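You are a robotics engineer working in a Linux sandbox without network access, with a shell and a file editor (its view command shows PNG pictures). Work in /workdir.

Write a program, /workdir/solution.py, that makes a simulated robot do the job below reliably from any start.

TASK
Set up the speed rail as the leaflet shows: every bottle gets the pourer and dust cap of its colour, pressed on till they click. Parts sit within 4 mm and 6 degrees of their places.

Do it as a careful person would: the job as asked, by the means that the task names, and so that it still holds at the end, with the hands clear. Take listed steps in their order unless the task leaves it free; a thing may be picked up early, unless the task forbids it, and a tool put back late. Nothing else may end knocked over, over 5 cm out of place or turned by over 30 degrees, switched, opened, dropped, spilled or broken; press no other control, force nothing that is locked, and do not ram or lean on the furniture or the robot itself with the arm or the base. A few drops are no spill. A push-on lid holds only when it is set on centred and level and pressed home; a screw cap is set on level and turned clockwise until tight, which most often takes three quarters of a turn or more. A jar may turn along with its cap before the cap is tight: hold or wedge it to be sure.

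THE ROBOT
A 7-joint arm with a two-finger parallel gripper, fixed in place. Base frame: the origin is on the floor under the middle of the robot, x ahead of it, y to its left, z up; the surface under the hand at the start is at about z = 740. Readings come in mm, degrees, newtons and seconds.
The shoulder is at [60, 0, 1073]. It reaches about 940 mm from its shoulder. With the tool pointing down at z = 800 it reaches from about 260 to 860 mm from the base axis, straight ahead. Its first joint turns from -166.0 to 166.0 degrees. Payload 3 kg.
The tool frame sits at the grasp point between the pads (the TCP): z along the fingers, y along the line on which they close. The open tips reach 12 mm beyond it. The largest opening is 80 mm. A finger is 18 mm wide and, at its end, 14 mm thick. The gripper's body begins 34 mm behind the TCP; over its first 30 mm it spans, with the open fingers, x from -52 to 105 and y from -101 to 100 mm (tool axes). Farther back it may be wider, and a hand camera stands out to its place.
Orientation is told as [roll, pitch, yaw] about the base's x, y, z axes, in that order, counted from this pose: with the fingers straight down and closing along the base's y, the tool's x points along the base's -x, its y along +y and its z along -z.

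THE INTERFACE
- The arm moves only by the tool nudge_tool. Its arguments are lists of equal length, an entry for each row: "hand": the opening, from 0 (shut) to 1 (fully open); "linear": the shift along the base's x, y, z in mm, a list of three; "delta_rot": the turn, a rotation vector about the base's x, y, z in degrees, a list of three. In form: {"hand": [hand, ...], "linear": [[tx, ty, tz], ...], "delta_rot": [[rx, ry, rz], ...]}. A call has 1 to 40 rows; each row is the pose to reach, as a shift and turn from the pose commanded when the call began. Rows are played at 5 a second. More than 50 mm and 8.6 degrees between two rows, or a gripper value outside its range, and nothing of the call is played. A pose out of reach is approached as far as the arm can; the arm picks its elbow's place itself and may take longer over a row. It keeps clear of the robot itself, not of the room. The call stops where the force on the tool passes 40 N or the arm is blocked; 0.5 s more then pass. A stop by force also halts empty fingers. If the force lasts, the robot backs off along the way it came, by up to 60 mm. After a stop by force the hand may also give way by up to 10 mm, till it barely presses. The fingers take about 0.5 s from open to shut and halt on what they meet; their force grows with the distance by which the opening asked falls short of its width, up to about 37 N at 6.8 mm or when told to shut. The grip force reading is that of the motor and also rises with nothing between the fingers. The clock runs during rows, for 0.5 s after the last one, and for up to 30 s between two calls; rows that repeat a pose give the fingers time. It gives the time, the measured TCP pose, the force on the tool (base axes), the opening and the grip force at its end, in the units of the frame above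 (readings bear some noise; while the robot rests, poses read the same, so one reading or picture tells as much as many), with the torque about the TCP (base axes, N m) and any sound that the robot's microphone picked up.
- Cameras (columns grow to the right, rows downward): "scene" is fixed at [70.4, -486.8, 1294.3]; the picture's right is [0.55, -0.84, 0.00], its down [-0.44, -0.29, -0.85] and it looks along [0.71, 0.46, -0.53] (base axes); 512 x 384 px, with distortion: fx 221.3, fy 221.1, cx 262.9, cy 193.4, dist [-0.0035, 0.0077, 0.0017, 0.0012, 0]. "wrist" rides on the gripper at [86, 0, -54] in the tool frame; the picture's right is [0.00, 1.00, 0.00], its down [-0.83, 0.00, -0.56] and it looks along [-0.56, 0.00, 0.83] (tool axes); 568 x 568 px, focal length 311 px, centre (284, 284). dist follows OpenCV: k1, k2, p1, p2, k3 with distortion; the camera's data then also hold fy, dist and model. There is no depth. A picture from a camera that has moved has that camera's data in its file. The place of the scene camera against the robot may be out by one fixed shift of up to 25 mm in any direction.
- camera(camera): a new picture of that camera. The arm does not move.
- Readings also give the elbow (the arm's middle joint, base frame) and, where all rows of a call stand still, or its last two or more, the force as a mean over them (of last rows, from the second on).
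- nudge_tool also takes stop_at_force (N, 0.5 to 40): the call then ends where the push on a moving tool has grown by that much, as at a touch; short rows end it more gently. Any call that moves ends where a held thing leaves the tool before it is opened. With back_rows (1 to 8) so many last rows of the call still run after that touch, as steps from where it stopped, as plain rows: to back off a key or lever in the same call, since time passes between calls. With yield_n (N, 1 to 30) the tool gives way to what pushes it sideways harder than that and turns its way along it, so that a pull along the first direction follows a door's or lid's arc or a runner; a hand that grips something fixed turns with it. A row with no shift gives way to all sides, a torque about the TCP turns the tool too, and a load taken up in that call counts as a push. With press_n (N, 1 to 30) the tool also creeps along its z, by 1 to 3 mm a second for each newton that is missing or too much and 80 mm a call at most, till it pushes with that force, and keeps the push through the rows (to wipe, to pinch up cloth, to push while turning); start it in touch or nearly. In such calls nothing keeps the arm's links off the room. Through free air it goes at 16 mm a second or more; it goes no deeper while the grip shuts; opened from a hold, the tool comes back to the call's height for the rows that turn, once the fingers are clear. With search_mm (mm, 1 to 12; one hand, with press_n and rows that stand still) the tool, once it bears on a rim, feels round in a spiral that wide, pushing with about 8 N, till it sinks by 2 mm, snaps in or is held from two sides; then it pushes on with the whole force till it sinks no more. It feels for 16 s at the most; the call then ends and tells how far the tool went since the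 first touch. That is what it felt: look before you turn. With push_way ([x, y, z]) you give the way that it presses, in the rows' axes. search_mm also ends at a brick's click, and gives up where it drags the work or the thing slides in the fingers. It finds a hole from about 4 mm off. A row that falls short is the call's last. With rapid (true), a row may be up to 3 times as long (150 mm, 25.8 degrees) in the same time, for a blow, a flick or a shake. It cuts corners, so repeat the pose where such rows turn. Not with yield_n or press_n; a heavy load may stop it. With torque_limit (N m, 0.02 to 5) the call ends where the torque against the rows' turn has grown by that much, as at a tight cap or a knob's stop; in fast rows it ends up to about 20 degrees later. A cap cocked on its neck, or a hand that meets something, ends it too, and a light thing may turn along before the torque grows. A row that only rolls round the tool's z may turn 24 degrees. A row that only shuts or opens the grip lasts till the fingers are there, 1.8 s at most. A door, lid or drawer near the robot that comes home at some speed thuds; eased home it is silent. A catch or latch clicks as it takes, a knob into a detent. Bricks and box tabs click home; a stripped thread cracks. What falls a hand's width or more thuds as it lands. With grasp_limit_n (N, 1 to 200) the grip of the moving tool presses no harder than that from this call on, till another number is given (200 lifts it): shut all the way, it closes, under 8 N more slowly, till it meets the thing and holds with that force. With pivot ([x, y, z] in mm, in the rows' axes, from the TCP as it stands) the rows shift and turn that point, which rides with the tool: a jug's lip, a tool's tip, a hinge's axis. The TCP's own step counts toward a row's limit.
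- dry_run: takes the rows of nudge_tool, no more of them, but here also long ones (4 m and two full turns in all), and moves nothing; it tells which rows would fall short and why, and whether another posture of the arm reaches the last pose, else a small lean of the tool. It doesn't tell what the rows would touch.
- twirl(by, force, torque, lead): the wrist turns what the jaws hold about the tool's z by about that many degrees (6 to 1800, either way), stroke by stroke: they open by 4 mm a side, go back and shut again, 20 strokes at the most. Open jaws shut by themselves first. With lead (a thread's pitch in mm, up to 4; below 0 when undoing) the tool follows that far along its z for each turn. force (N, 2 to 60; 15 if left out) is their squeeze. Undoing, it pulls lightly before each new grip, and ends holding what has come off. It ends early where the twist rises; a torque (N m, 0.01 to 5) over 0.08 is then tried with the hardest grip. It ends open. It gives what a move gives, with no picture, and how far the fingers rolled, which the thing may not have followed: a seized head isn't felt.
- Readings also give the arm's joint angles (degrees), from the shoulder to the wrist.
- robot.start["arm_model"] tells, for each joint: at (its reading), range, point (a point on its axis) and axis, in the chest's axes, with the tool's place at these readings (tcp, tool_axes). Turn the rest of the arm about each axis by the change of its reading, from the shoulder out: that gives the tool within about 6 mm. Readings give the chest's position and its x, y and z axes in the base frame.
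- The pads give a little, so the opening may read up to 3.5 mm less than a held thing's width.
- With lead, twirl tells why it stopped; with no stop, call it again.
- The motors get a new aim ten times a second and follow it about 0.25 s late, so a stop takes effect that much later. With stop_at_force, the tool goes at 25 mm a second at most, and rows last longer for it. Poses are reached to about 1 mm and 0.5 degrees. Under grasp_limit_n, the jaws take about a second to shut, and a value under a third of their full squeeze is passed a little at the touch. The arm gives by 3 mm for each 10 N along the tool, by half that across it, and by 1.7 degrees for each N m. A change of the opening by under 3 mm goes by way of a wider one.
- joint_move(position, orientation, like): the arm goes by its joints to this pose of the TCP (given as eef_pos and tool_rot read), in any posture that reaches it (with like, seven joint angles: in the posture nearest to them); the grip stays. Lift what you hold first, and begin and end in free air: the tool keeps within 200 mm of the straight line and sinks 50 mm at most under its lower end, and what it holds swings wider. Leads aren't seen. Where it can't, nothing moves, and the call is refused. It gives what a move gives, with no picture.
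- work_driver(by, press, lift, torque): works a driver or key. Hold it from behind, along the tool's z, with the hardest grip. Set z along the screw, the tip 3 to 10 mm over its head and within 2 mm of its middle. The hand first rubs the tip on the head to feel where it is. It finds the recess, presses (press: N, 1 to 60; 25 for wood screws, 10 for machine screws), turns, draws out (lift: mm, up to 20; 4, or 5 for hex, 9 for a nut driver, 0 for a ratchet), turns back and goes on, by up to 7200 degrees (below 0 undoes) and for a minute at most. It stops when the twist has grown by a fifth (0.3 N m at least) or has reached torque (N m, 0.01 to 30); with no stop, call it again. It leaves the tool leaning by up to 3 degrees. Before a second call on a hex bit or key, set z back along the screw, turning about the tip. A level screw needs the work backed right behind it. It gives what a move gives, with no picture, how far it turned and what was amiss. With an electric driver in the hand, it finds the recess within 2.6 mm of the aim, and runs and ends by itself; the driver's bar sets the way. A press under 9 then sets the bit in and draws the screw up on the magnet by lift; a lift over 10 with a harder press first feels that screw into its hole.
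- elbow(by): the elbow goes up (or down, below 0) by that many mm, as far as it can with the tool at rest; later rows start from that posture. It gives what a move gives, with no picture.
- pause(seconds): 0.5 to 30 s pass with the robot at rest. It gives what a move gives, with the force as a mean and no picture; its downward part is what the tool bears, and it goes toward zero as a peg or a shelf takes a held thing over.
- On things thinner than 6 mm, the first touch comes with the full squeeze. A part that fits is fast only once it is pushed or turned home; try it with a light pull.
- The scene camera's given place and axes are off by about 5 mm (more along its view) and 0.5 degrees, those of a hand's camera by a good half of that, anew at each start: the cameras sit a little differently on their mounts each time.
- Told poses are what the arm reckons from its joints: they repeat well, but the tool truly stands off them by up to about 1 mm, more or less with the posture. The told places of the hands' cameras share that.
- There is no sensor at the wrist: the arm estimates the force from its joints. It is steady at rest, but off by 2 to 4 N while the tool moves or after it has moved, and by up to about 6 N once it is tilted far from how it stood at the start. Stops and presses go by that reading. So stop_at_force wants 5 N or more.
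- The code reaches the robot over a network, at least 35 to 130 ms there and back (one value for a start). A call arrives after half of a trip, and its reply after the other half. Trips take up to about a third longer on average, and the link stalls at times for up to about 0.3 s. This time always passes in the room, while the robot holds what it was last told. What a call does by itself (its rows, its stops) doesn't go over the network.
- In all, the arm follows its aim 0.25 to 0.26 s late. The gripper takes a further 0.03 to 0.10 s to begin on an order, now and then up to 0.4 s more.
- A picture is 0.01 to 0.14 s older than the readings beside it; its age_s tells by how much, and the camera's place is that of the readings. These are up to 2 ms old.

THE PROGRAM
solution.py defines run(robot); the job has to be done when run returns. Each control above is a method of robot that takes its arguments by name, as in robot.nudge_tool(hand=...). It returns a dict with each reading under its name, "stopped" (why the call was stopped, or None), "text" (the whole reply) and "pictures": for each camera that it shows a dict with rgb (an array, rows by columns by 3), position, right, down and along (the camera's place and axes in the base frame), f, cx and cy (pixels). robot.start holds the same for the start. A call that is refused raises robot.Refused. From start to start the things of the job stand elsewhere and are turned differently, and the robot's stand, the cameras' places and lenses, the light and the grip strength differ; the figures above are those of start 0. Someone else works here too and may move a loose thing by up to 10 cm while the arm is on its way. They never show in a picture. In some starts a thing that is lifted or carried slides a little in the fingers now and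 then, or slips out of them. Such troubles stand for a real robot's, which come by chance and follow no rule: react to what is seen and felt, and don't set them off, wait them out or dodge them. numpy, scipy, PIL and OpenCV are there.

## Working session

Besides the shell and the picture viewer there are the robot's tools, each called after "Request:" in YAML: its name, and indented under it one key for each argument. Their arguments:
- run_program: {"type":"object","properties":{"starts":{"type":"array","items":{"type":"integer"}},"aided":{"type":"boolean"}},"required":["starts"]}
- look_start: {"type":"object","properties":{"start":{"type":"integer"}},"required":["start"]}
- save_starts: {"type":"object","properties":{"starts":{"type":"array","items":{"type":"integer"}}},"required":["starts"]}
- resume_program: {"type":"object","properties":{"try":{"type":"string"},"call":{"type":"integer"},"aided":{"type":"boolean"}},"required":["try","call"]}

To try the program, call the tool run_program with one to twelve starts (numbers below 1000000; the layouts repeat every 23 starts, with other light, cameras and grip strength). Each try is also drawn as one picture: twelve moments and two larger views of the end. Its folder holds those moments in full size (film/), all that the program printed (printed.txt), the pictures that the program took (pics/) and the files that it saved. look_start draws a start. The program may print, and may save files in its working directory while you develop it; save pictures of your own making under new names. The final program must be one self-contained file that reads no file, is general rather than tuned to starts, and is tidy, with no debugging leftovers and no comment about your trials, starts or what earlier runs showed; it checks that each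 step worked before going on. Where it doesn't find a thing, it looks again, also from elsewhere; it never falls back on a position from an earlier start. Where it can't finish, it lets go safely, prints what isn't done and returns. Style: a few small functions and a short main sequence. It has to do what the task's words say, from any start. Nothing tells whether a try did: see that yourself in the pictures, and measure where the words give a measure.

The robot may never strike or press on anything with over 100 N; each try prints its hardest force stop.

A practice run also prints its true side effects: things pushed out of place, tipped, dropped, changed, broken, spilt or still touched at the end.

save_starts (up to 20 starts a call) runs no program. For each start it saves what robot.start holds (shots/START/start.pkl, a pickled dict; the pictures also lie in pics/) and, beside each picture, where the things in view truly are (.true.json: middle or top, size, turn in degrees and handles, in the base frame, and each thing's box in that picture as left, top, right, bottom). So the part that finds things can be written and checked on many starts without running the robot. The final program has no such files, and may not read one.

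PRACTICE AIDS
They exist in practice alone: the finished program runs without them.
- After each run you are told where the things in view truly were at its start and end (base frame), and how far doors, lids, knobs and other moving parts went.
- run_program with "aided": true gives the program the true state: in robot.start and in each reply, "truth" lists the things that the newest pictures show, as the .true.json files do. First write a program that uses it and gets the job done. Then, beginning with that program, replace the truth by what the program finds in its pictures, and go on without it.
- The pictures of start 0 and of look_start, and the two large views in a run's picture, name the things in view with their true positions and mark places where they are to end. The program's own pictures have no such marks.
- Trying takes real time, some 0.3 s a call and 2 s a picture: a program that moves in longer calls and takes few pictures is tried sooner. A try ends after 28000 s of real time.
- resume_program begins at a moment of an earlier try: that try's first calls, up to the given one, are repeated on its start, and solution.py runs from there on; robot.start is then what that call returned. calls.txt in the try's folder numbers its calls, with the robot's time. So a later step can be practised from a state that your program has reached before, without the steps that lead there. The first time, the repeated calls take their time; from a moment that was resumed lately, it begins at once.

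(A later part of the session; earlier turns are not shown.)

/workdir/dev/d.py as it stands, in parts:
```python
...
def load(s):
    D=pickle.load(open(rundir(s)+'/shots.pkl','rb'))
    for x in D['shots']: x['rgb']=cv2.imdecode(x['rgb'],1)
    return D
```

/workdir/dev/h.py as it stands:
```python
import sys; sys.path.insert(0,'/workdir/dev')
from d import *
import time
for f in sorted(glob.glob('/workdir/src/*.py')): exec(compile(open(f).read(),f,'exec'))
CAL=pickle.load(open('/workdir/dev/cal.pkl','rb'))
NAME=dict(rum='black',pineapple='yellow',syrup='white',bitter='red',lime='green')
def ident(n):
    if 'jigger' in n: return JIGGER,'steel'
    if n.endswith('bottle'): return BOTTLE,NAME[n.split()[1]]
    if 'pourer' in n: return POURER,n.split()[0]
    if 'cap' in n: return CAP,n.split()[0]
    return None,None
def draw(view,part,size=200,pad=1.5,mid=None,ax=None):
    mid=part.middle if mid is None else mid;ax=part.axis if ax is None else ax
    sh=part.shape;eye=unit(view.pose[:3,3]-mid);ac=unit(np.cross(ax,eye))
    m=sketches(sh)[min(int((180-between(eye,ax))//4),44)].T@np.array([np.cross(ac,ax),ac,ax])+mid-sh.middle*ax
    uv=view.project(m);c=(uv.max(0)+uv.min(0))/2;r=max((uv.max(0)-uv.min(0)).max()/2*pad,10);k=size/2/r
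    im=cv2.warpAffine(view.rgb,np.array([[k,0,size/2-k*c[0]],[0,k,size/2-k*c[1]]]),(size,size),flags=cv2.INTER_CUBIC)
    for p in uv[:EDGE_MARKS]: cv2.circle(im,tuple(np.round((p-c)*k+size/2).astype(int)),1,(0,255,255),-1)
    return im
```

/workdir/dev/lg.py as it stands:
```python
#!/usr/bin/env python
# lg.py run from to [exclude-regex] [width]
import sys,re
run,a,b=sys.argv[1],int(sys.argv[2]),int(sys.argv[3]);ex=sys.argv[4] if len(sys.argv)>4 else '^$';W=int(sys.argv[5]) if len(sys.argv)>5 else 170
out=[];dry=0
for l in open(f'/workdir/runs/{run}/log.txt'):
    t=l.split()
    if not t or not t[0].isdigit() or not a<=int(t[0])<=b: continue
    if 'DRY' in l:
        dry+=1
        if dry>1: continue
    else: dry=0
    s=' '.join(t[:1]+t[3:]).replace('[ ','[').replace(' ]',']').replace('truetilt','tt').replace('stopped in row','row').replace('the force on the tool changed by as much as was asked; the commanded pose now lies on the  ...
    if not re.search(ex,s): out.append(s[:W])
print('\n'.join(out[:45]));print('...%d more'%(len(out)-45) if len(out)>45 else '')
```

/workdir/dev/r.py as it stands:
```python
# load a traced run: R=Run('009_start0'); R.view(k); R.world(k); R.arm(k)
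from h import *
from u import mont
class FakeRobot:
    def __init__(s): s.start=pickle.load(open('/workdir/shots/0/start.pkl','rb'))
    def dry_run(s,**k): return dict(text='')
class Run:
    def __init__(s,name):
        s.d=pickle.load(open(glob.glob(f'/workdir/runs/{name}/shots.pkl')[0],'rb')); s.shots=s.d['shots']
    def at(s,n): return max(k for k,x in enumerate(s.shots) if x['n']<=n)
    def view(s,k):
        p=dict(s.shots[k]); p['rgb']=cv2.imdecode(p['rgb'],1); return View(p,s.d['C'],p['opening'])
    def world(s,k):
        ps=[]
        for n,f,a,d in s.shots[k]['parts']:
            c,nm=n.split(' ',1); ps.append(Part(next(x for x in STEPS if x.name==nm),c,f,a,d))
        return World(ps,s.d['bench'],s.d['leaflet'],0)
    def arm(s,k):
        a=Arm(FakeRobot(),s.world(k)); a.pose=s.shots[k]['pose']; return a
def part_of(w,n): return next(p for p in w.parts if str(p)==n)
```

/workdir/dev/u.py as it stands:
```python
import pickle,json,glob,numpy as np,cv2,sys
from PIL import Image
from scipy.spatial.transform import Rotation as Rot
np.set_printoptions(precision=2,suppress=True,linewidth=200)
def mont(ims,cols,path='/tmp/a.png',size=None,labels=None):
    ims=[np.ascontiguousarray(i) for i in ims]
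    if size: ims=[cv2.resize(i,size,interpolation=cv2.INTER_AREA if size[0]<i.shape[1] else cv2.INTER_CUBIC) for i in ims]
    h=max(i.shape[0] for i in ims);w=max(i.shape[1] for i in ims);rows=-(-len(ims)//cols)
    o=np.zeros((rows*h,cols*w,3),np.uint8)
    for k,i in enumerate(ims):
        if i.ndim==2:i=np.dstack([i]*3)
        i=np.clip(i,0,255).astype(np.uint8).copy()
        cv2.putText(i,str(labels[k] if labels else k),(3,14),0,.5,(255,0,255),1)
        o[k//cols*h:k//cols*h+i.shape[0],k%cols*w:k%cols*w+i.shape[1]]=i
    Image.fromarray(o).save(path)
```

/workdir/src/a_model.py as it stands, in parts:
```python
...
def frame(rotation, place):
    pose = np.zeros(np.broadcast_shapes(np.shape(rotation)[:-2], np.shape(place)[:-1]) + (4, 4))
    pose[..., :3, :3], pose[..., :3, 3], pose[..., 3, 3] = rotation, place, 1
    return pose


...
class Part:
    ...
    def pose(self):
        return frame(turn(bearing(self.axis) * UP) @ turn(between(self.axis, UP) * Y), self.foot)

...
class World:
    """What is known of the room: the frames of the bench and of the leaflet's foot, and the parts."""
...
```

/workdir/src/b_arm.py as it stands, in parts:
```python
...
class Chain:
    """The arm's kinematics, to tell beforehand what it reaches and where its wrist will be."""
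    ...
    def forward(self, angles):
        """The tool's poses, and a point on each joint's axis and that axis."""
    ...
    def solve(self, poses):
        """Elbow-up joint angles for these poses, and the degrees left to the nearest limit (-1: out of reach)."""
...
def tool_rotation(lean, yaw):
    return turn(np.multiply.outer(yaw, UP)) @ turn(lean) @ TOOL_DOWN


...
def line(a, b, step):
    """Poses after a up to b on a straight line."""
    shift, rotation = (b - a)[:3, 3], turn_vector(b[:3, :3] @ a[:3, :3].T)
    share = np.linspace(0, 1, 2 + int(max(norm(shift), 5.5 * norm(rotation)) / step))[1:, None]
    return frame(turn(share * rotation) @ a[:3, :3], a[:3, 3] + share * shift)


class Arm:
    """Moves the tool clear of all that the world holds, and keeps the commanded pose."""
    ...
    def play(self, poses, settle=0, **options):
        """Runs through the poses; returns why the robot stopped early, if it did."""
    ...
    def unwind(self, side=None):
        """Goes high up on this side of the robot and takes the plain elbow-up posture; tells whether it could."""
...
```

Request:
run_program:
  starts: [9,10,11,17,18,20]
  aided: true

```text
start 9: the program ran to its end; ended at 2782 s after 1691 calls; force stops 0; side effects: none; picture: runs/018_start9/film.png
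truly, at the start (base frame, mm): small rum bottle middle [930.0, 21.0, 765.0], turned -123.0 degrees; small pineapple bottle middle [439.0, 189.0, 765.0], turned -43.0 degrees; small syrup bottle middle [812.0, 194.0, 822.0], turned -36.0 degrees; small bitter bottle middle [271.0, 525.0, 822.0], turned -82.0 degrees; small lime bottle middle [492.0, 725.0, 812.0], turned 145.0 degrees; short jigger middle [732.0, 408.0, 791.0], turned -102.0 degrees; black pourer middle [602.0, 545.0, 780.0], turned 124.0 degrees; black dust cap middle [680.0, 33.0, 758.0], turned -176.0 degrees; yellow pourer middle [327.0, 669.0, 770.0], turned -53.0 degrees; yellow dust cap middle [738.0, 117.0, 768.0], turned -92.0 degrees; white pourer middle [663.0, 478.0, 780.0], turned 68.0 degrees; white dust cap middle [527.0, 307.0, 768.0], turned -131.0 degrees; red pourer middle [617.0, 247.0, 780.0], turned 77.0 degrees; red dust cap middle [892.0, 129.0, 768.0], turned -36.0 degrees; green pourer middle [311.0, 402.0, 770.0], turned -69.0 degrees; green dust cap middle [802.0, 304.0, 768.0], turned -99.0 degrees
truly, at the end (base frame, mm): small rum bottle middle [499.0, 504.0, 830.0], turned -45.0 degrees; small pineapple bottle middle [549.0, 454.0, 830.0], turned -45.0 degrees; small syrup bottle middle [600.0, 404.0, 830.0], turned 11.0 degrees; small bitter bottle middle [653.0, 354.0, 830.0], turned -105.0 degrees; small lime bottle middle [704.0, 303.0, 830.0], turned -44.0 degrees; short jigger middle [751.0, 257.0, 799.0], turned -138.0 degrees; black pourer middle [499.0, 504.0, 912.0], turned 99.0 degrees; black dust cap middle [499.0, 504.0, 932.0], turned -136.0 degrees; yellow pourer middle [549.0, 454.0, 912.0], turned -114.0 degrees; yellow dust cap middle [549.0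, 454.0, 932.0], turned -85.0 degrees; white pourer middle [600.0, 404.0, 912.0], turned 3.0 degrees; white dust cap middle [600.0, 404.0, 932.0], turned 152.0 degrees; red pourer middle [653.0, 354.0, 912.0], turned 15.0 degrees; red dust cap middle [653.0, 354.0, 932.0], turned -142.0 degrees; green pourer middle [704.0, 303.0, 912.0], turned -121.0 degrees; green dust cap middle [704.0, 303.0, 932.0], turned -108.0 degrees
Trying again: the black bottle slipped from the fingers.
Trying again: drill.
Trying again: the white pourer slipped from the fingers.
Trying again: drill.
Trying again: the way down to the green dust cap is blocked.
Trying again: no free way for the arm.
Trying again: the red bottle does not go into its pocket.
Trying again: the red bottle slipped from the fingers.
Trying again: the way down to the red bottle is blocked.
The speed rail is set up.

start 10: the program ran to its end; ended at 1974 s after 1275 calls; force stops 0; side effects: none; picture: runs/018_start10/film.png
truly, at the start (base frame, mm): small rum bottle middle [910.0, 235.0, 822.0], turned 55.0 degrees; small pineapple bottle middle [285.0, 713.0, 812.0], turned 110.0 degrees; small syrup bottle middle [549.0, 156.0, 812.0], turned -37.0 degrees; small bitter bottle middle [349.0, 578.0, 822.0], turned 115.0 degrees; small lime bottle middle [457.0, 658.0, 822.0], turned -51.0 degrees; short jigger middle [458.0, 249.0, 760.0], turned 133.0 degrees; black pourer middle [262.0, 605.0, 780.0], turned -56.0 degrees; black dust cap middle [832.0, 129.0, 768.0], turned -41.0 degrees; yellow pourer middle [355.0, 745.0, 770.0], turned -39.0 degrees; yellow dust cap middle [644.0, 474.0, 768.0], turned 153.0 degrees; white pourer middle [496.0, 376.0, 780.0], turned -168.0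 degrees; white dust cap middle [349.0, 375.0, 758.0], turned 52.0 degrees; red pourer middle [532.0, 612.0, 780.0], turned -81.0 degrees; red dust cap middle [642.0, 267.0, 768.0], turned 12.0 degrees; green pourer middle [480.0, 743.0, 770.0], turned 144.0 degrees; green dust cap middle [744.0, 110.0, 768.0], turned -22.0 degrees
truly, at the end (base frame, mm): small rum bottle middle [467.0, 544.0, 830.0], turned -46.0 degrees; small pineapple bottle middle [518.0, 493.0, 830.0], turned -45.0 degrees; small syrup bottle middle [567.0, 442.0, 830.0], turned -45.0 degrees; small bitter bottle middle [618.0, 392.0, 830.0], turned 136.0 degrees; small lime bottle middle [670.0, 339.0, 830.0], turned -46.0 degrees; short jigger middle [718.0, 293.0, 799.0], turned 35.0 degrees; black pourer middle [467.0, 544.0, 912.0], turned -72.0 degrees; black dust cap middle [467.0, 544.0, 932.0], turned 7.0 degrees; yellow pourer middle [518.0, 493.0, 912.0], turned -15.0 degrees; yellow dust cap middle [518.0, 493.0, 932.0], turned 164.0 degrees; white pourer middle [567.0, 442.0, 912.0], turned -164.0 degrees; white dust cap middle [567.0, 442.0, 932.0], turned 41.0 degrees; red pourer middle [618.0, 392.0, 912.0], turned 124.0 degrees; red dust cap middle [618.0, 392.0, 932.0], turned -50.0 degrees; green pourer middle [670.0, 339.0, 912.0], turned -114.0 degrees; green dust cap middle [670.0, 339.0, 932.0], turned -2.0 degrees
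Trying again: drill.
Trying again: drill.
Trying again: the way down to the red bottle is blocked.
The speed rail is set up.

start 11: the program ran to its end; ended at 1884 s after 1225 calls; force stops 0; side effects: none; picture: runs/018_start11/film.png
truly, at the start (base frame, mm): small rum bottle middle [643.0, -399.0, 822.0], turned 140.0 degrees; small pineapple bottle middle [723.0, 137.0, 822.0], turned 82.0 degrees; small syrup bottle middle [459.0, -413.0, 812.0], turned 110.0 degrees; small bitter bottle middle [571.0, 238.0, 822.0], turned 129.0 degrees; small lime bottle middle [747.0, 219.0, 822.0], turned 154.0 degrees; short jigger middle [733.0, -544.0, 781.0], turned -73.0 degrees; black pourer middle [751.0, -209.0, 780.0], turned -73.0 degrees; black dust cap middle [442.0, -66.0, 758.0], turned -132.0 degrees; yellow pourer middle [739.0, -9.0, 780.0], turned 49.0 degrees; yellow dust cap middle [828.0, -428.0, 758.0], turned -88.0 degrees; white pourer middle [585.0, 12.0, 767.0], turned -121.0 degrees; white dust cap middle [733.0, -144.0, 768.0], turned -23.0 degrees; red pourer middle [546.0, -250.0, 780.0], turned 4.0 degrees; red dust cap middle [796.0, -423.0, 758.0], turned -174.0 degrees; green pourer middle [434.0, -273.0, 757.0], turned -84.0 degrees; green dust cap middle [651.0, -469.0, 768.0], turned -161.0 degrees
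truly, at the end (base frame, mm): small rum bottle middle [665.0, 55.0, 830.0], turned -88.0 degrees; small pineapple bottle middle [665.0, -17.0, 830.0], turned -88.0 degrees; small syrup bottle middle [664.0, -88.0, 830.0], turned -89.0 degrees; small bitter bottle middle [663.0, -161.0, 830.0], turned -90.0 degrees; small lime bottle middle [663.0, -232.0, 830.0], turned -90.0 degrees; short jigger middle [665.0, -300.0, 799.0], turned 19.0 degrees; black pourer middle [665.0, 55.0, 912.0], turned -56.0 degrees; black dust cap middle [665.0, 55.0, 932.0], turned -119.0 degrees; yellow pourer middle [665.0, -17.0, 912.0], turned 114.0 degrees; yellow dust cap middle [665.0, -17.0, 932.0], turned -24.0 degrees; white pourer middle [664.0, -88.0, 912.0], turned 60.0 degrees; white dust cap middle [664.0, -88.0, 932.0], turned -5.0 degrees; red pourer middle [663.0, -161.0, 912.0], turned -40.0 degrees; red dust cap middle [663.0, -161.0, 932.0], turned 176.0 degrees; green pourer middle [663.0, -232.0, 912.0], turned 172.0 degrees; green dust cap middle [663.0, -232.0, 932.0], turned -141.0 degrees
Trying again: drill.
Trying again: drill.
The speed rail is set up.

start 17: the program ran to its end; ended at 188 s after 134 calls; force stops 0; side effects: none; picture: runs/018_start17/film.png
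truly, at the start (base frame, mm): small rum bottle middle [723.0, -391.0, 822.0], turned 131.0 degrees; small pineapple bottle middle [580.0, 356.0, 822.0], turned -103.0 degrees; small syrup bottle middle [873.0, -351.0, 812.0], turned 41.0 degrees; small bitter bottle middle [706.0, 444.0, 766.0], turned 0.0 degrees; small lime bottle middle [859.0, 314.0, 812.0], turned 31.0 degrees; short jigger middle [493.0, -325.0, 760.0], turned -84.0 degrees; black pourer middle [517.0, 208.0, 770.0], turned 44.0 degrees; black dust cap middle [645.0, 143.0, 768.0], turned -10.0 degrees; yellow pourer middle [796.0, 168.0, 780.0], turned 165.0 degrees; yellow dust cap middle [511.0, -246.0, 758.0], turned 2.0 degrees; white pourer middle [509.0, -138.0, 770.0], turned 17.0 degrees; white dust cap middle [709.0, -322.0, 768.0], turned 7.0 degrees; red pourer middle [520.0, 38.0, 770.0], turned 172.0 degrees; red dust cap middle [791.0, -426.0, 758.0], turned 112.0 degrees; green pourer middle [849.0, 219.0, 770.0], turned 91.0 degrees; green dust cap middle [821.0, -129.0, 768.0], turned 47.0 degrees
truly, at the end (base frame, mm): small rum bottle middle [723.0, -391.0, 822.0], turned 131.0 degrees; small pineapple bottle middle [580.0, 356.0, 822.0], turned -103.0 degrees; small syrup bottle middle [873.0, -351.0, 812.0], turned 41.0 degrees; small bitter bottle middle [706.0, 444.0, 766.0], turned 0.0 degrees; small lime bottle middle [859.0, 314.0, 812.0], turned 31.0 degrees; short jigger middle [493.0, -325.0, 760.0], turned -84.0 degrees; black pourer middle [517.0, 208.0, 770.0], turned 44.0 degrees; black dust cap middle [645.0, 143.0, 768.0], turned -10.0 degrees; yellow pourer middle [796.0, 168.0, 780.0], turned 165.0 degrees; yellow dust cap middle [511.0, -246.0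, 758.0], turned 2.0 degrees; white pourer middle [509.0, -138.0, 770.0], turned 17.0 degrees; white dust cap middle [709.0, -322.0, 768.0], turned 7.0 degrees; red pourer middle [520.0, 38.0, 770.0], turned 172.0 degrees; red dust cap middle [791.0, -426.0, 758.0], turned 112.0 degrees; green pourer middle [849.0, 219.0, 770.0], turned 91.0 degrees; green dust cap middle [821.0, -129.0, 768.0], turned 47.0 degrees
Stopped: out of reach.
Not done: black bottle, yellow bottle, white bottle, red bottle, green bottle, black pourer, yellow pourer, white pourer, red pourer, green pourer, black dust cap, yellow dust cap, white dust cap, red dust cap, green dust cap, steel jigger.

start 18: the program ran to its end; ended at 1625 s after 1057 calls; force stops 0; side effects: none; picture: runs/018_start18/film.png
truly, at the start (base frame, mm): small rum bottle middle [892.0, 134.0, 766.0], turned -135.0 degrees; small pineapple bottle middle [327.0, 617.0, 822.0], turned -57.0 degrees; small syrup bottle middle [483.0, 371.0, 822.0], turned -123.0 degrees; small bitter bottle middle [311.0, 737.0, 822.0], turned 5.0 degrees; small lime bottle middle [485.0, 653.0, 822.0], turned -72.0 degrees; short jigger middle [747.0, 168.0, 791.0], turned 137.0 degrees; black pourer middle [403.0, 758.0, 780.0], turned 38.0 degrees; black dust cap middle [327.0, 380.0, 758.0], turned -51.0 degrees; yellow pourer middle [300.0, 433.0, 755.0], turned 45.0 degrees; yellow dust cap middle [552.0, 346.0, 768.0], turned -22.0 degrees; white pourer middle [730.0, 396.0, 780.0], turned 9.0 degrees; white dust cap middle [577.0, 192.0, 768.0], turned 145.0 degrees; red pourer middle [208.0, 580.0, 780.0], turned 34.0 degrees; red dust cap middle [577.0, 298.0, 768.0], turned 19.0 degrees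; green pourer middle [255.0, 640.0, 780.0], turned -70.0 degrees; green dust cap middle [401.0, 340.0, 758.0], turned 36.0 degrees
truly, at the end (base frame, mm): small rum bottle middle [430.0, 580.0, 830.0], turned -42.0 degrees; small pineapple bottle middle [481.0, 529.0, 830.0], turned -48.0 degrees; small syrup bottle middle [532.0, 478.0, 830.0], turned -43.0 degrees; small bitter bottle middle [583.0, 427.0, 830.0], turned -45.0 degrees; small lime bottle middle [634.0, 376.0, 830.0], turned -45.0 degrees; short jigger middle [680.0, 329.0, 799.0], turned 117.0 degrees; black pourer middle [430.0, 580.0, 912.0], turned 16.0 degrees; black dust cap middle [430.0, 580.0, 932.0], turned -33.0 degrees; yellow pourer middle [481.0, 529.0, 912.0], turned 98.0 degrees; yellow dust cap middle [481.0, 529.0, 932.0], turned -15.0 degrees; white pourer middle [532.0, 478.0, 912.0], turned 132.0 degrees; white dust cap middle [532.0, 478.0, 932.0], turned 160.0 degrees; red pourer middle [583.0, 427.0, 912.0], turned 23.0 degrees; red dust cap middle [583.0, 427.0, 932.0], turned -15.0 degrees; green pourer middle [634.0, 376.0, 912.0], turned -138.0 degrees; green dust cap middle [634.0, 376.0, 932.0], turned -8.0 degrees
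Trying again: drill.
Trying again: drill.
The speed rail is set up.

start 20: the program ran to its end; ended at 1458 s after 995 calls; force stops 0; side effects: none; picture: runs/018_start20/film.png
truly, at the start (base frame, mm): small rum bottle middle [721.0, -543.0, 812.0], turned 136.0 degrees; small pineapple bottle middle [552.0, 223.0, 822.0], turned 40.0 degrees; small syrup bottle middle [649.0, -410.0, 822.0], turned -174.0 degrees; small bitter bottle middle [660.0, 233.0, 822.0], turned -22.0 degrees; small lime bottle middle [781.0, 173.0, 822.0], turned 14.0 degrees; short jigger middle [820.0, -434.0, 781.0], turned -51.0 degrees; black pourer middle [495.0, 86.0, 780.0], turned -110.0 degrees; black dust cap middle [736.0, -446.0, 768.0], turned 90.0 degrees; yellow pourer middle [437.0, 47.0, 770.0], turned -155.0 degrees; yellow dust cap middle [468.0, -309.0, 758.0], turned 169.0 degrees; white pourer middle [437.0, -236.0, 770.0], turned 154.0 degrees; white dust cap middle [447.0, -139.0, 758.0], turned 86.0 degrees; red pourer middle [757.0, 51.0, 780.0], turned -109.0 degrees; red dust cap middle [536.0, -114.0, 768.0], turned 153.0 degrees; green pourer middle [587.0, 64.0, 767.0], turned 78.0 degrees; green dust cap middle [734.0, -309.0, 768.0], turned 0.0 degrees
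truly, at the end (base frame, mm): small rum bottle middle [664.0, 56.0, 830.0], turned -89.0 degrees; small pineapple bottle middle [663.0, -17.0, 830.0], turned -89.0 degrees; small syrup bottle middle [663.0, -88.0, 830.0], turned -87.0 degrees; small bitter bottle middle [664.0, -160.0, 830.0], turned -89.0 degrees; small lime bottle middle [663.0, -233.0, 830.0], turned -90.0 degrees; short jigger middle [664.0, -301.0, 799.0], turned 9.0 degrees; black pourer middle [664.0, 56.0, 912.0], turned -101.0 degrees; black dust cap middle [664.0, 56.0, 932.0], turned 122.0 degrees; yellow pourer middle [663.0, -17.0, 912.0], turned -114.0 degrees; yellow dust cap middle [663.0, -17.0, 932.0], turned -180.0 degrees; white pourer middle [663.0, -88.0, 912.0], turned 122.0 degrees; white dust cap middle [663.0, -88.0, 932.0], turned 94.0 degrees; red pourer middle [664.0, -160.0, 912.0], turned 170.0 degrees; red dust cap middle [641.0, -200.0, 790.0], turned -44.0 degrees; green pourer middle [663.0, -233.0, 912.0], turned 120.0 degrees; green dust cap middle [663.0, -233.0, 932.0], turned -13.0 degrees
Trying again: drill.
Trying again: drill.
Not done: red dust cap.
```

```bash
cd /workdir; tail -4 runs/018_start17/log.txt | cut -c1-250; tail -8 runs/018_start17/calls.txt | cut -c1-200; n=$(grep DRILL runs/018_start20/log.txt | tail -1 | awk '{print $1}'); dev/lg.py 018_start20 $n 2000 "slid_in|confirm|take|lower|nudge|check_seat|measure = [gs]" 140; n=$(grep DRILL runs/018_start10/log.txt | tail -1 | awk '{print $1}'); dev/lg.py 018_start10 $n 1210 "slid_in|lower|search|find_parts|measure = [gs]" 140; grep -A4 DRILL runs/018*/log.txt | grep "DRILL\|measure" | sed 's/.*runs.018_//; s/log.txt//; s/  */ /g' | cut -c1-110
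```

```text
 130   181   34   EXC measure Trouble('out of reach')
 131   182   34  > nudge_tool {}   None F [0.9, 1.2, -1.7] w 80.1 at [780.3, -347.1, 973.9] 
 134   188   34  > joint_move {}   None F [-0.5, -0.5, -0.7] w 80.1 at [452.7, -175.3, 1150.0] 
 134   188   34  END ['black bottle', 'yellow bottle', 'white bottle', 'red bottle', 'green bottle', 'black pourer', 'yellow pourer', 'white pourer', 'red pourer', 'green pourer', 'black dust cap', 'yellow dust cap', 'white dust cap', 'red dust cap',
127 178.7 s nudge_tool
128 178.7 s camera
129 178.8 s dry_run
130 180.8 s nudge_tool
131 182.2 s nudge_tool
132 182.3 s dry_run
133 186.7 s nudge_tool
134 187.5 s joint_move
866 DRILL red dust cap 0
867 EXC carry_out Trouble('drill')
869 > pause {'seconds': 3} None F [-0.5, -0.6, 0.7] w 49.8 at [653.0, -171.1, 1031.0]
873 > joint_move {} None F [1.1, -0.5, 1.7] w 79.7 at [476.0, -108.4, 1150.0]
882 measure = red dust cap False 0.30 [4.1 -40.9 919.] tilt 0.0 ERR [22.9 39.7 146.5] tt 90 yaw -44.0
882 search ['red dust cap']
903 measure = red dust cap True 0.47 [-32.9 -63.4 774.4] tilt 83.5 ERR [-14.6 34.6 -13.6] tt 90 yaw -44.0
903 plan_seating = NO PLAN red dust cap
903 carry_out green dust cap -> SEAT h24 sl-0 off0.0 cost 0+1+0 lean 0 op 34
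934 DRY row 6: the arm is stretched; short by 4.0 mm and 5.0 degrees; another [-25. 61. -9. 52. 10. 50. -6.]
947 measure = red dust cap True 0.49 [-30.2 -65.4 771.] tilt 88.2 ERR [-11.8 32.7 -18.4] tt 90 yaw -44.0
947 plan_seating = NO PLAN red dust cap
954 DRY row 6: the arm is stretched; short by 4.0 mm and 5.0 degrees; another [-27. 61. -5. 52. 6. 50. -4.]
967 measure = red dust cap True 0.46 [-30.4 -65.2 771.] tilt 88.2 ERR [-11.9 32.9 -18.4] tt 90 yaw -44.0
967 plan_seating = NO PLAN red dust cap
967 carry_out steel jigger -> SEAT h68 sl-30 off0.0 cost 0+17+12 lean 30 op 56
995 > joint_move {} None F [1.7, -0.4, 1.7] w 80.0 at [469.1, -133.9, 1150.0]
995 END ['red dust cap']

944 DRILL red dust cap 75
945 > nudge_tool {} thud F [-1.2, 0.5, 2.0] w 49.6 at [662.5, 431.8, 945.9]
945 EXC carry_out Trouble('drill')
947 > pause {'seconds': 3} None F [1.1, -2.2, 0.3] w 49.6 at [663.0, 432.4, 991.3]
969 measure = red dust cap True 0.74 [63.6 -42.7 750.] tilt 0.0 ERR [0.8 0.2 -0.5] tt 0 yaw -21.0
969 plan_seating = NO PLAN red dust cap
969 carry_out green dust cap -> SEAT h24 sl-0 off0.0 cost 0+0+1 lean 0 op 34
973 confirm = True 0.83 [-0.3 -0. 0.]
975 take = w 17.4 of 18.0 F 26.3 q [35 55 -31 88 35 47 -20]
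981 > nudge_tool {'stop_at_force': 14} STOP row 17: force snap F [-2.4, -2.2, 4.5] w 17.0 at [672.2, 340.1, 941.7]
993 check_seat = green dust cap True 0.64 [4.2 -114. 914.] tilt 0.0 ERR [0.2 0.8 -0.5] tt 0 yaw -1.0
1011 measure = red dust cap True 0.76 [63.3 -42.7 750.] tilt 0.0 ERR [0.6 0. -0.5] tt 0 yaw -21.0
1011 carry_out red bottle -> [-305. -300. 740.] tilt 0.0 h131 sl-40 off5.5 cost 8+37+19 lean 40 op 43
1015 confirm = True 0.58 [0.1 -0.3 0.]
1017 take = w 26.3 of 26.4 F 25.9 q [38 31 4 109 95 1 -99]
1035 measure = red bottle True 0.64 [-303.6 -302.6 739.] tilt 0.0 ERR [1.2 -0.2 -0.5] tt 0 yaw -21.0
1035 carry_out white bottle -> [-275. 320. 740.] tilt 0.0 h131 sl50 off0.0 cost 0+34+19 lean 50 op 43
1039 confirm = True 0.57 [2.3 -1.3 0.]
1041 take = w 26.3 of 26.7 F 26.0 q [40 58 -19 61 51 102 40]
1059 measure = white bottle True 0.55 [-275.8 318.7 740.] tilt 0.0 ERR [1.2 0.6 0.5] tt 0 yaw 43.0
1059 carry_out red dust cap -> [-305. -140. 740.] tilt 0.0 h24 sl10 off0.0 cost 0+16+4 lean 10 op 34
1063 confirm = True 0.63 [-0.1 0. 0.]
1065 take = w 16.6 of 18.0 F 26.3 q [43 66 -12 56 11 68 -13]
1083 measure = red dust cap True 0.86 [-304.5 -139.4 740.] tilt 0.0 ERR [1.1 0.5 -0.5] tt 0 yaw -67.0
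1083 carry_out white bottle -> SEAT h131 sl40 off5.5 cost 8+27+20 lean 40 op 43
1087 confirm = True 0.54 [0.2 -0.2 0.]
1089 take = w 25.9 of 26.4 F 26.1 q [71 27 4 112 3 82 6]
1107 check_seat = white bottle True 0.50 [5.4 31. 758.] tilt 0.0 ERR [0.6 0.1 0.5] tt 0 yaw -47.0
1107 label_bearing = 222
1112 take = w 25.5 of 26.6 F 26.5 q [53 60 -38 62 56 102 32]
1127 check_seat = white bottle True 0.45 [3.8 31.8 758.] tilt 0.0 ERR [0.8 0.6 0.5] tt 0 yaw -45.0
1127 label_bearing = 223
1127 carry_out red bottle -> SEAT h131 sl40 off5.5 cost 8+22+38 lean 40 op 43
1131 confirm = False 0.47 [17.4 -1.3 0.]
1141 measure = red bottle True 0.63 [-303.6 -302.4 739.] tilt 0.0 ERR [1.1 -0.1 -0.5] tt 0 yaw -21.0
1145 confirm = False 0.23 [2.7 2.2 0.]
1155 measure = red bottle True 0.64 [-303.6 -302.7 739.] tilt 0.0 ERR [1.2 -0.2 -0.5] tt 0 yaw -21.0
1155 carry_out red bottle -> SEAT h131 sl40 off5.5 cost 8+23+38 lean 40 op 43
1159 confirm = True 0.41 [0.6 2.1 0.]
1161 take = w 25.9 of 26.4 F 25.8 q [51 53 -57 98 21 86 -43]
1181 check_seat = red bottle True 0.62 [5.2 -41.2 758.] tilt 0.0 ERR [0.5 1. 0.5] tt 0 yaw 176.0
1181 label_bearing = 33
1186 > nudge_tool {} pop F [-1.9, -0.8, 6.5] w 25.9 at [619.2, 386.5, 892.9]
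1186 take = w 25.9 of 26.5 F 26.2 q [59 34 -31 112 103 43 -122]
1195 > joint_move {} None F [-2.4, -2.6, 0.8] w 79.9 at [423.3, 229.4, 1149.8]
...4 more
start10/: 568 813 62 DRILL white pourer 0
start10/- 581 827 62 measure = white pourer False 0.25 [ 3.5 30.7 887. ] tilt 0.0 ERR [ -52.6 -116.4 151. ] tr
start10/: 944 1397 128 DRILL red dust cap 75
start11/: 728 1076 94 DRILL white pourer 0
start11/- 741 1093 95 measure = white pourer False 0.24 [ 4.4 31.8 887. ] tilt 0.0 ERR [ 94.1 79.3 152. ] true
start11/: 987 1473 108 DRILL red dust cap 75
start18/: 620 962 91 DRILL white pourer 75
start18/: 861 1338 107 DRILL red dust cap 0
start18/- 874 1353 107 measure = red dust cap False 0.39 [ 3.9 -40.9 919. ] tilt 0.0 ERR [ 61.5 85.9 177.5] tr
start20/: 617 859 67 DRILL white pourer 75
start20/: 866 1237 93 DRILL red dust cap 0
start9/: 827 1307 112 DRILL white pourer 75
start9/:1268 2007 170 DRILL red dust cap 0
start9/-1281 2022 171 measure = red dust cap False 0.33 [ 3.2 -40.3 919. ] tilt 0.0 ERR [-74.1 -79.1 177.5] tr
```

```bash
cd /workdir; dev/lg.py 018_start10 1195 1230 "slid_in|lower|search|find_parts" 170; echo; dev/lg.py 018_start9 1290 1691 "confirm = T|search|find_parts|pause|joint_move|DRY|take|prior 0.0 ERR \[-?[012]\.\d? -?[012]\.\d? -?[012]\.\d?\]|lower = -?[012]\." 150; grep "measure = \(white pourer\|red dust cap\) True" runs/018*/log.txt | grep -v "truetilt 0 " | sed 's/.*runs.018_//; s/log.txt//; s/  */ /g' | cut -c1-130
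```

```text
1195 > joint_move {} None F [-2.4, -2.6, 0.8] w 79.9 at [423.3, 229.4, 1149.8]
1204 check_seat = red bottle True 0.63 [4.2 -39.5 758.] tilt 0.0 ERR [0.6 0.4 0.5] tt 0 yaw 136.0
1204 label_bearing = 33
1208 EXC take Trouble('the way down to the red bottle is blocked')
1210 > pause {'seconds': 3} None F [-0.6, -0.3, 2.3] w 42.9 at [615.3, 385.2, 969.1]
1220 measure = red bottle True 0.57 [5.5 -40.1 756.8] tilt 1.0 ERR [1.2 -0.1 -0.8] tt 0 yaw 136.0
1220 carry_out red dust cap -> SEAT h24 sl-0 off0.0 cost 0+3+1 lean 0 op 34
1224 confirm = True 0.83 [0. 0. 0.]
1226 take = w 17.0 of 18.0 F 25.9 q [29 22 -10 148 26 11 -1]


1302 measure = red dust cap True 0.84 [129.5 -35.8 759.1] tilt 89.8 ERR [0.1 0.5 0.2] tt 90 yaw -42.0
1302 plan_seating = NO PLAN red dust cap
1302 carry_out green dust cap -> SEAT h24 sl-20 off0.0 cost 0+25+6 lean 20 op 34
1307 > nudge_tool {'stop_at_force': 10} STOP row 10: the arm was blocked (forearm on something outside); the commanded pose is now the measured None F
1320 measure = green dust cap True 0.83 [90.1 -258.7 750.5] tilt 0.7 ERR [-0.3 0.9 -0.] tt 0 yaw -98.0
1320 carry_out green dust cap -> SEAT h24 sl-30 off0.0 cost 0+29+11 lean 30 op 34
1332 slid_in_hand = prior 0.7 ERR [0.7 -0.1 -0.] tt 1 yaw -96.0
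1336 > nudge_tool {'stop_at_force': 14} STOP row 17: force snap F [-2.2, -0.1, 2.2] w 16.8 at [704.0, 304.3, 940.0]
1348 check_seat = green dust cap True 0.67 [2.8 -113.2 914.] tilt 0.0 ERR [0.3 1. -0.5] tt 0 yaw -108.0
1357 measure = red dust cap True 0.83 [129.5 -35.6 759.1] tilt 89.8 ERR [0.1 0.6 0.2] tt 90 yaw -42.0
1367 measure = steel jigger True 0.70 [-320.5 140. 739.] tilt 0.0 ERR [-0.4 0.3 -0.5] tt 0 yaw -99.0
1367 carry_out red bottle -> [-305. -240. 740.] tilt 0.0 h131 sl-40 off5.5 cost 8+36+19 lean 40 op 43
1391 measure = red bottle True 0.61 [-306.5 -242.4 740.] tilt 0.0 ERR [-0. -1.1 0.5] tt 0 yaw -11.0
1391 carry_out white bottle -> [-275. -40. 740.] tilt 0.0 h131 sl50 off0.0 cost 0+35+19 lean 50 op 43
1416 measure = white bottle True 0.58 [-273.4 -40.6 740.] tilt 0.0 ERR [-0.3 -1. 0.5] tt 0 yaw 50.0
1416 carry_out red dust cap -> [-235.4 265.4 749.] tilt 90.0 h24 sl90 off5.5 cost 8+21+7 lean 0 op 34
1427 slid_in_hand = prior 89.8 ERR [0.1 0.6 0.2] tt 90 yaw -42.0
1431 slid_in_hand = prior 90.0 ERR [-0. 0.7 -0.] tt 90 yaw -102.0
1444 measure = red dust cap True 0.83 [-235.7 265.3 747.9] tilt 88.5 ERR [-0.2 0.2 -0.6] tt 90 yaw -101.0
1444 carry_out white bottle -> SEAT h131 sl40 off5.5 cost 8+27+21 lean 40 op 43
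1456 lower = 21.0 F [-1.0, 1.8, -2.5]
1470 check_seat = white bottle True 0.50 [0.6 31.3 758.] tilt 0.0 ERR [0.5 0.6 0.5] tt 0 yaw 11.0
1470 label_bearing = 281
1483 EXC carry_out Trouble('no free way for the arm')
1493 measure = white bottle True 0.58 [-1. 31.7 757.8] tilt 1.2 ERR [0.3 0.6 0.3] tt 0 yaw 11.0
1502 measure = red dust cap True 0.79 [-235.6 265.2 747.6] tilt 88.3 ERR [-0.1 0.2 -0.8] tt 90 yaw -101.0
1511 measure = steel jigger True 0.70 [-320.3 139.6 739.] tilt 0.0 ERR [0.1 0.2 -0.5] tt 0 yaw -99.0
1511 carry_out red bottle -> SEAT h131 sl40 off5.5 cost 8+22+36 lean 40 op 43
1523 slid_in_hand = prior 0.0 ERR [-7.1 -9.2 -0.5] tt 11 yaw -140.0
1524 lower = 23.1 F [-3.0, 0.1, -1.2]
1526 lower = 21.7 F [-5.0, 0.7, 1.0]
1526 EXC carry_out Trouble('the red bottle does not go into its pocket')
1527 put_away
1531 lower = -45.0 F [-1.7, 1.9, -2.0]
1544 measure = red bottle True 0.68 [-292.5 -35.1 738.1] tilt 0.3 ERR [0.9 -0.4 -1.4] tt 0 yaw 23.0
1544 carry_out red bottle -> SEAT h131 sl40 off5.5 cost 8+22+36 lean 40 op 43
1552 slid_in_hand = prior 0.3 ERR [0.9 1.6 12.6] tt 7 yaw 13.0
1556 slid_in_hand = prior 0.0 ERR [-5.1 -4.2 13.5] tt 5 yaw -153.0
1557 lower = 15.4 F [-2.6, 0.6, -1.7]
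1558 EXC carry_out Trouble('the red bottle slipped from the fingers')
1570 measure = red bottle True 0.63 [-1.4 -41.3 764.] tilt 10.9 ERR [-0.5 0. 1.2] tt 11 yaw -152.0
1570 carry_out red bottle -> [-275. -40. 740.] tilt 0.0 h131 sl30 off5.5 cost 8+34+12 lean 21 op 43
1578 slid_in_hand = prior 10.9 ERR [-0.5 0. 2.2] tt 11 yaw -152.0
1595 measure = red bottle True 0.67 [-276.9 -39.9 738.3] tilt 0.3 ERR [0.4 0.2 -1.2] tt 0 yaw 44.0
1595 carry_out red bottle -> SEAT h131 sl40 off5.5 cost 8+22+36 lean 40 op 43
...11 more
start10/: 602 856 64 measure = white pourer True 0.72 [141. 66.9 744.1] tilt 41.0 ERR [0.3 0. 0.7] truetilt 42 yaw -163.0
start10/: 709 1019 80 measure = white pourer True 0.74 [140.6 66.3 744.4] tilt 41.2 ERR [ 0.2 -0. 0.9] truetilt 42 yaw -163.0
start11/: 205 272 41 measure = white pourer True 0.65 [-101.4 126.5 756.6] tilt 70.3 ERR [ 1. 0.1 -0.3] truetilt 69 yaw -121.0
start11/: 304 420 55 measure = white pourer True 0.66 [-329.5 -27.4 746.1] tilt 69.8 ERR [ 1.1 0.7 -0.5] truetilt 69 yaw -155.0
start11/: 762 1118 97 measure = white pourer True 0.68 [-66.8 -28.3 764.9] tilt 89.8 ERR [ 0. -0.1 0.1] truetilt 90 yaw -140.0
start18/: 957 1475 113 measure = red dust cap True 0.84 [-116.6 -50.2 758.3] tilt 89.8 ERR [-0.7 0.1 -0.6] truetilt 90 yaw -70.0
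start18/: 981 1510 119 measure = red dust cap True 0.89 [-276.2 -92.4 748.5] tilt 90.7 ERR [-1.1 0.4 -0.7] truetilt 90 yaw -66.0
start20/: 903 1285 95 measure = red dust cap True 0.47 [-32.9 -63.4 774.4] tilt 83.5 ERR [-14.6 34.6 -13.6] truetilt 90 yaw -44.0
start20/: 947 1360 105 measure = red dust cap True 0.49 [-30.2 -65.4 771. ] tilt 88.2 ERR [-11.8 32.7 -18.4] truetilt 90 yaw -44.0
start20/: 967 1403 119 measure = red dust cap True 0.46 [-30.4 -65.2 771. ] tilt 88.2 ERR [-11.9 32.9 -18.4] truetilt 90 yaw -44.0
start9/:1302 2060 173 measure = red dust cap True 0.84 [129.5 -35.8 759.1] tilt 89.8 ERR [0.1 0.5 0.2] truetilt 90 yaw -42.0
start9/:1357 2160 187 measure = red dust cap True 0.83 [129.5 -35.6 759.1] tilt 89.8 ERR [0.1 0.6 0.2] truetilt 90 yaw -42.0
start9/:1444 2343 230 measure = red dust cap True 0.83 [-235.7 265.3 747.9] tilt 88.5 ERR [-0.2 0.2 -0.6] truetilt 90 yaw -101.0
start9/:1502 2422 235 measure = red dust cap True 0.79 [-235.6 265.2 747.6] tilt 88.3 ERR [-0.1 0.2 -0.8] truetilt 90 yaw -101.0
```

```bash
cd /workdir/dev; grep -H "blocked (" ../runs/01*/log.txt | cut -c1-330; grep "^130[0-9]\|^132[0-9]\|^133[0-2]" ../runs/018_start9/log.txt | cut -c1-200 | tail -8; cat > /tmp/t.py <<'E'
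import sys; sys.path.insert(0,'/workdir/dev')
from r import *
R=Run('018_start9');k=R.at(1306);a=R.arm(k);print(a.pose[:3,3],a.pose[:3,2],a.chain.solve(a.pose[None]))
s=pickle.load(open('/workdir/shots/9/start.pkl','rb'));print(s['pictures']['scene']['position'])
im=[R.view(k).rgb]
del R
R=Run('018_start20');ks=[k for k,x in enumerate(R.shots) if 882<x['n']<=903];print([(R.shots[k]['n'],R.shots[k]['tag']) for k in ks])
im+=[R.view(k).rgb for k in ks[:4]]+[cv2.resize(s['pictures']['scene']['rgb'],(568,568))]
cv2.imwrite('/tmp/a.png',cv2.resize(np.vstack([np.hstack(im[:3]),np.hstack(im[3:])])[...,::-1],None,fx=.8,fy=.8))
E
python /tmp/t.py
```

```text
../runs/018_start9/log.txt:1307  2078  181    > nudge_tool {'stop_at_force': 10} STOP stopped in row 10: the arm was blocked (forearm on something outside); the commanded pose is now the measured  None F [-2.3, -0.6, 1.2] w 34.1 at [875.2, 268.0, 798.7] 
1320  2105  184  carry_out green dust cap -> SEAT h24 sl-30 off0.0 cost 0+29+11 lean 30 op 34
1321  2105  184   DRY row 5: the arm is stretched; short by 4.0 mm and 2.0 degrees; another  [  51.   60.  -42.   56.   19.   66. -115.]
1322  2105  184   DRY row 5: the arm is stretched; short by 4.0 mm and 3.0 degrees; another  [  51.   60.  -42.   56.   19.   66. -115.]
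1323  2105  184   DRY row 5: the arm is stretched; short by 20.0 mm and 0.0 degrees; another [  51.   60.  -42.   56.   19.   66. -115.]
1324  2105  184   DRY row 5: the arm is stretched; short by 26.0 mm and 0.0 degrees; another [  51.   60.  -42.   56.   19.   66. -115.]
1328  2118  185   confirm = True 0.82 [0.4 0.6 0. ]
1330  2123  185   take = w 16.8 of 18.0 F 29.6 q [ 28  83 -34  39  71  54 -78]
1332  2124  185    slid_in_hand = prior  0.7 ERR [ 0.7 -0.1 -0. ] truetilt 1 yaw -96.0
[869.32 263.8  822.44] [ 0.27  0.23 -0.94] (array([[ 16.9 ,  70.35,   0.21,  48.29,  11.34,  43.1 , -31.88]]), array([16.29]))
[ 402.8  492.5 1442. ]
[(885, 'search '), (888, 'search '), (891, 'search '), (894, 'search '), (897, 'measure red dust cap'), (900, 'measure red dust cap'), (903, 'measure red dust cap')]
```

View /tmp/a.png

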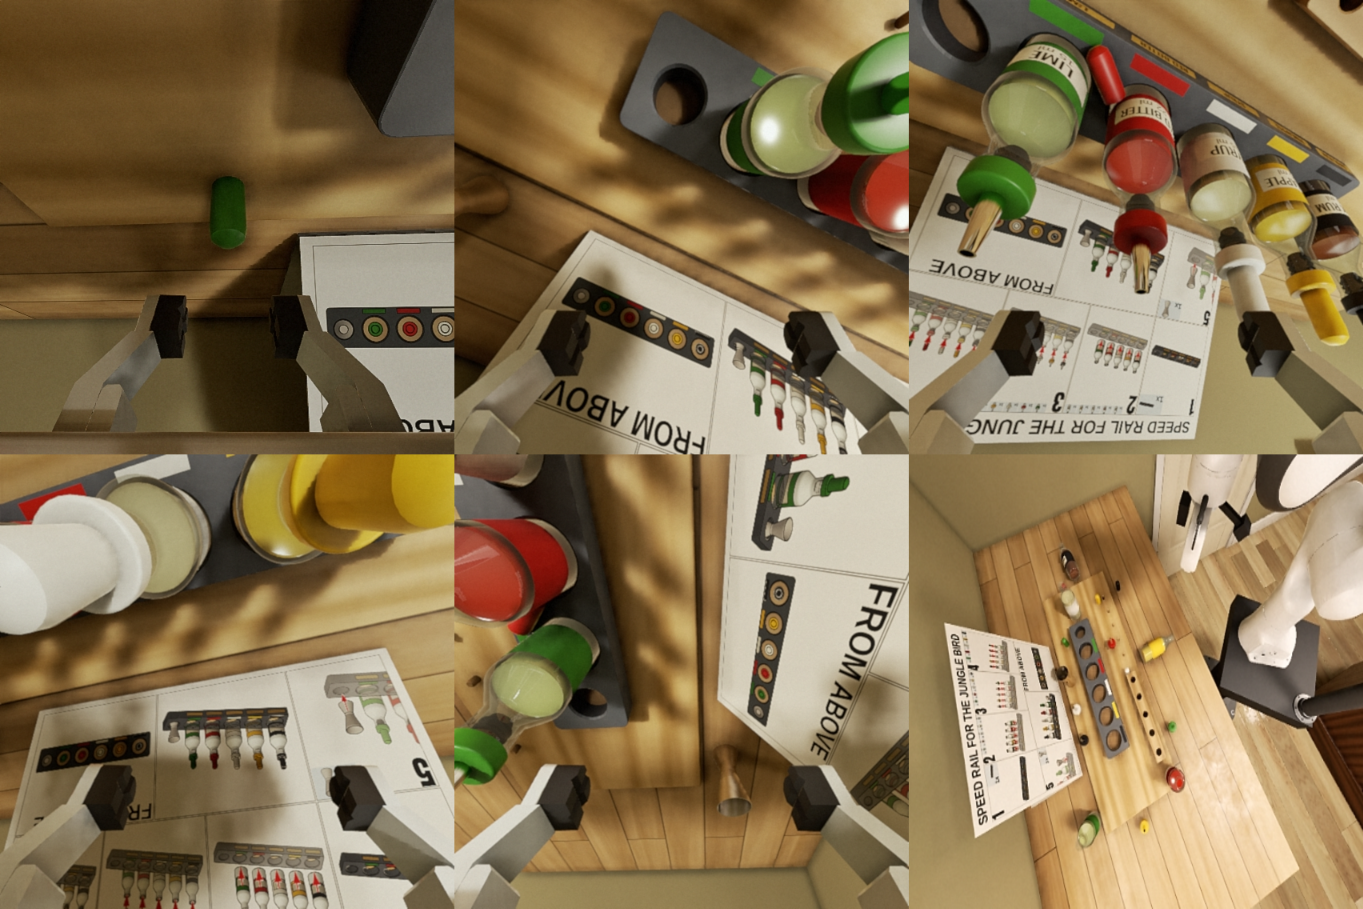

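```bash
cd /workdir/dev; cat > /tmp/t.py <<'E'
import sys,re; sys.path.insert(0,'/workdir/dev')
from r import *
ch=Chain(FakeRobot().start);Q=[]
for f in glob.glob('/workdir/runs/01[6-8]*/log.txt'):
    Q+=[list(map(float,m.split())) for m in re.findall(r'take = .* q \[(.*)\]',open(f).read())]
Q=np.array(Q);T,P,A=ch.forward(Q);q,_=ch.solve(T);_,P2,A2=ch.forward(q)
print(len(Q),'elbow off',np.percentile(norm(P[:,3]-P2[:,3],axis=1),[25,50,75,90,100]).round(),'wrist off',np.percentile(norm(P[:,4]-P2[:,4],axis=1),[25,50,75,90,100]).round())
T,P,A=ch.forward(np.array([[0,15,0,105,0,60,0.]]));print(P[0].round(),A[0].round(2),T[0,:3,3])
E
python /tmp/t.py; cd ..; cat src/a_model.py src/b_arm.py > solution.py; cat >> solution.py <<'E'
def run(robot):
    arm=Arm(robot,World())
    def show(s): print(s,np.round(arm.reply['joint angles']),arm.reply['eef_pos'],arm.reply['elbow'],arm.reply['t'],arm.reply['stopped'],arm.chain.solve(arm.pose[None])[0][0].round())
    def el(by):
        arm.reply=robot.elbow(by=by);show(by);print('   ',arm.reply['text'][:150].replace('\n',' '))
    show('start');el(300)
    arm.unwind(0);arm.play(line(arm.pose,frame(tool_rotation((20,0,0),40),(620,0,1150)),36));show('out');el(-80);el(300);el(300)
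    arm.play(line(arm.pose,frame(tool_rotation((-30,0,0),0),(350,0,1100)),36));show('in');el(300)
E
```

```text
422 elbow off [ 25.  59. 113. 164. 299.] wrist off [  9.  21.  36.  51. 157.]
[[  60.   -0. 1073.]
 [  60.   -0. 1073.]
 [ 142.   -0. 1378.]
 [ 221.   -0. 1357.]
 [ 595.   -0. 1236.]
 [ 595.   -0. 1236.]
 [ 683.   -0. 1129.]] [[ 0.    0.    1.  ]
 [ 0.    1.    0.  ]
 [ 0.26 -0.    0.97]
 [-0.    1.    0.  ]
 [ 0.87  0.   -0.5 ]
 [-0.    1.    0.  ]
 [-0.    0.   -1.  ]] [ 683.34   -0.02 1029.4 ]
```

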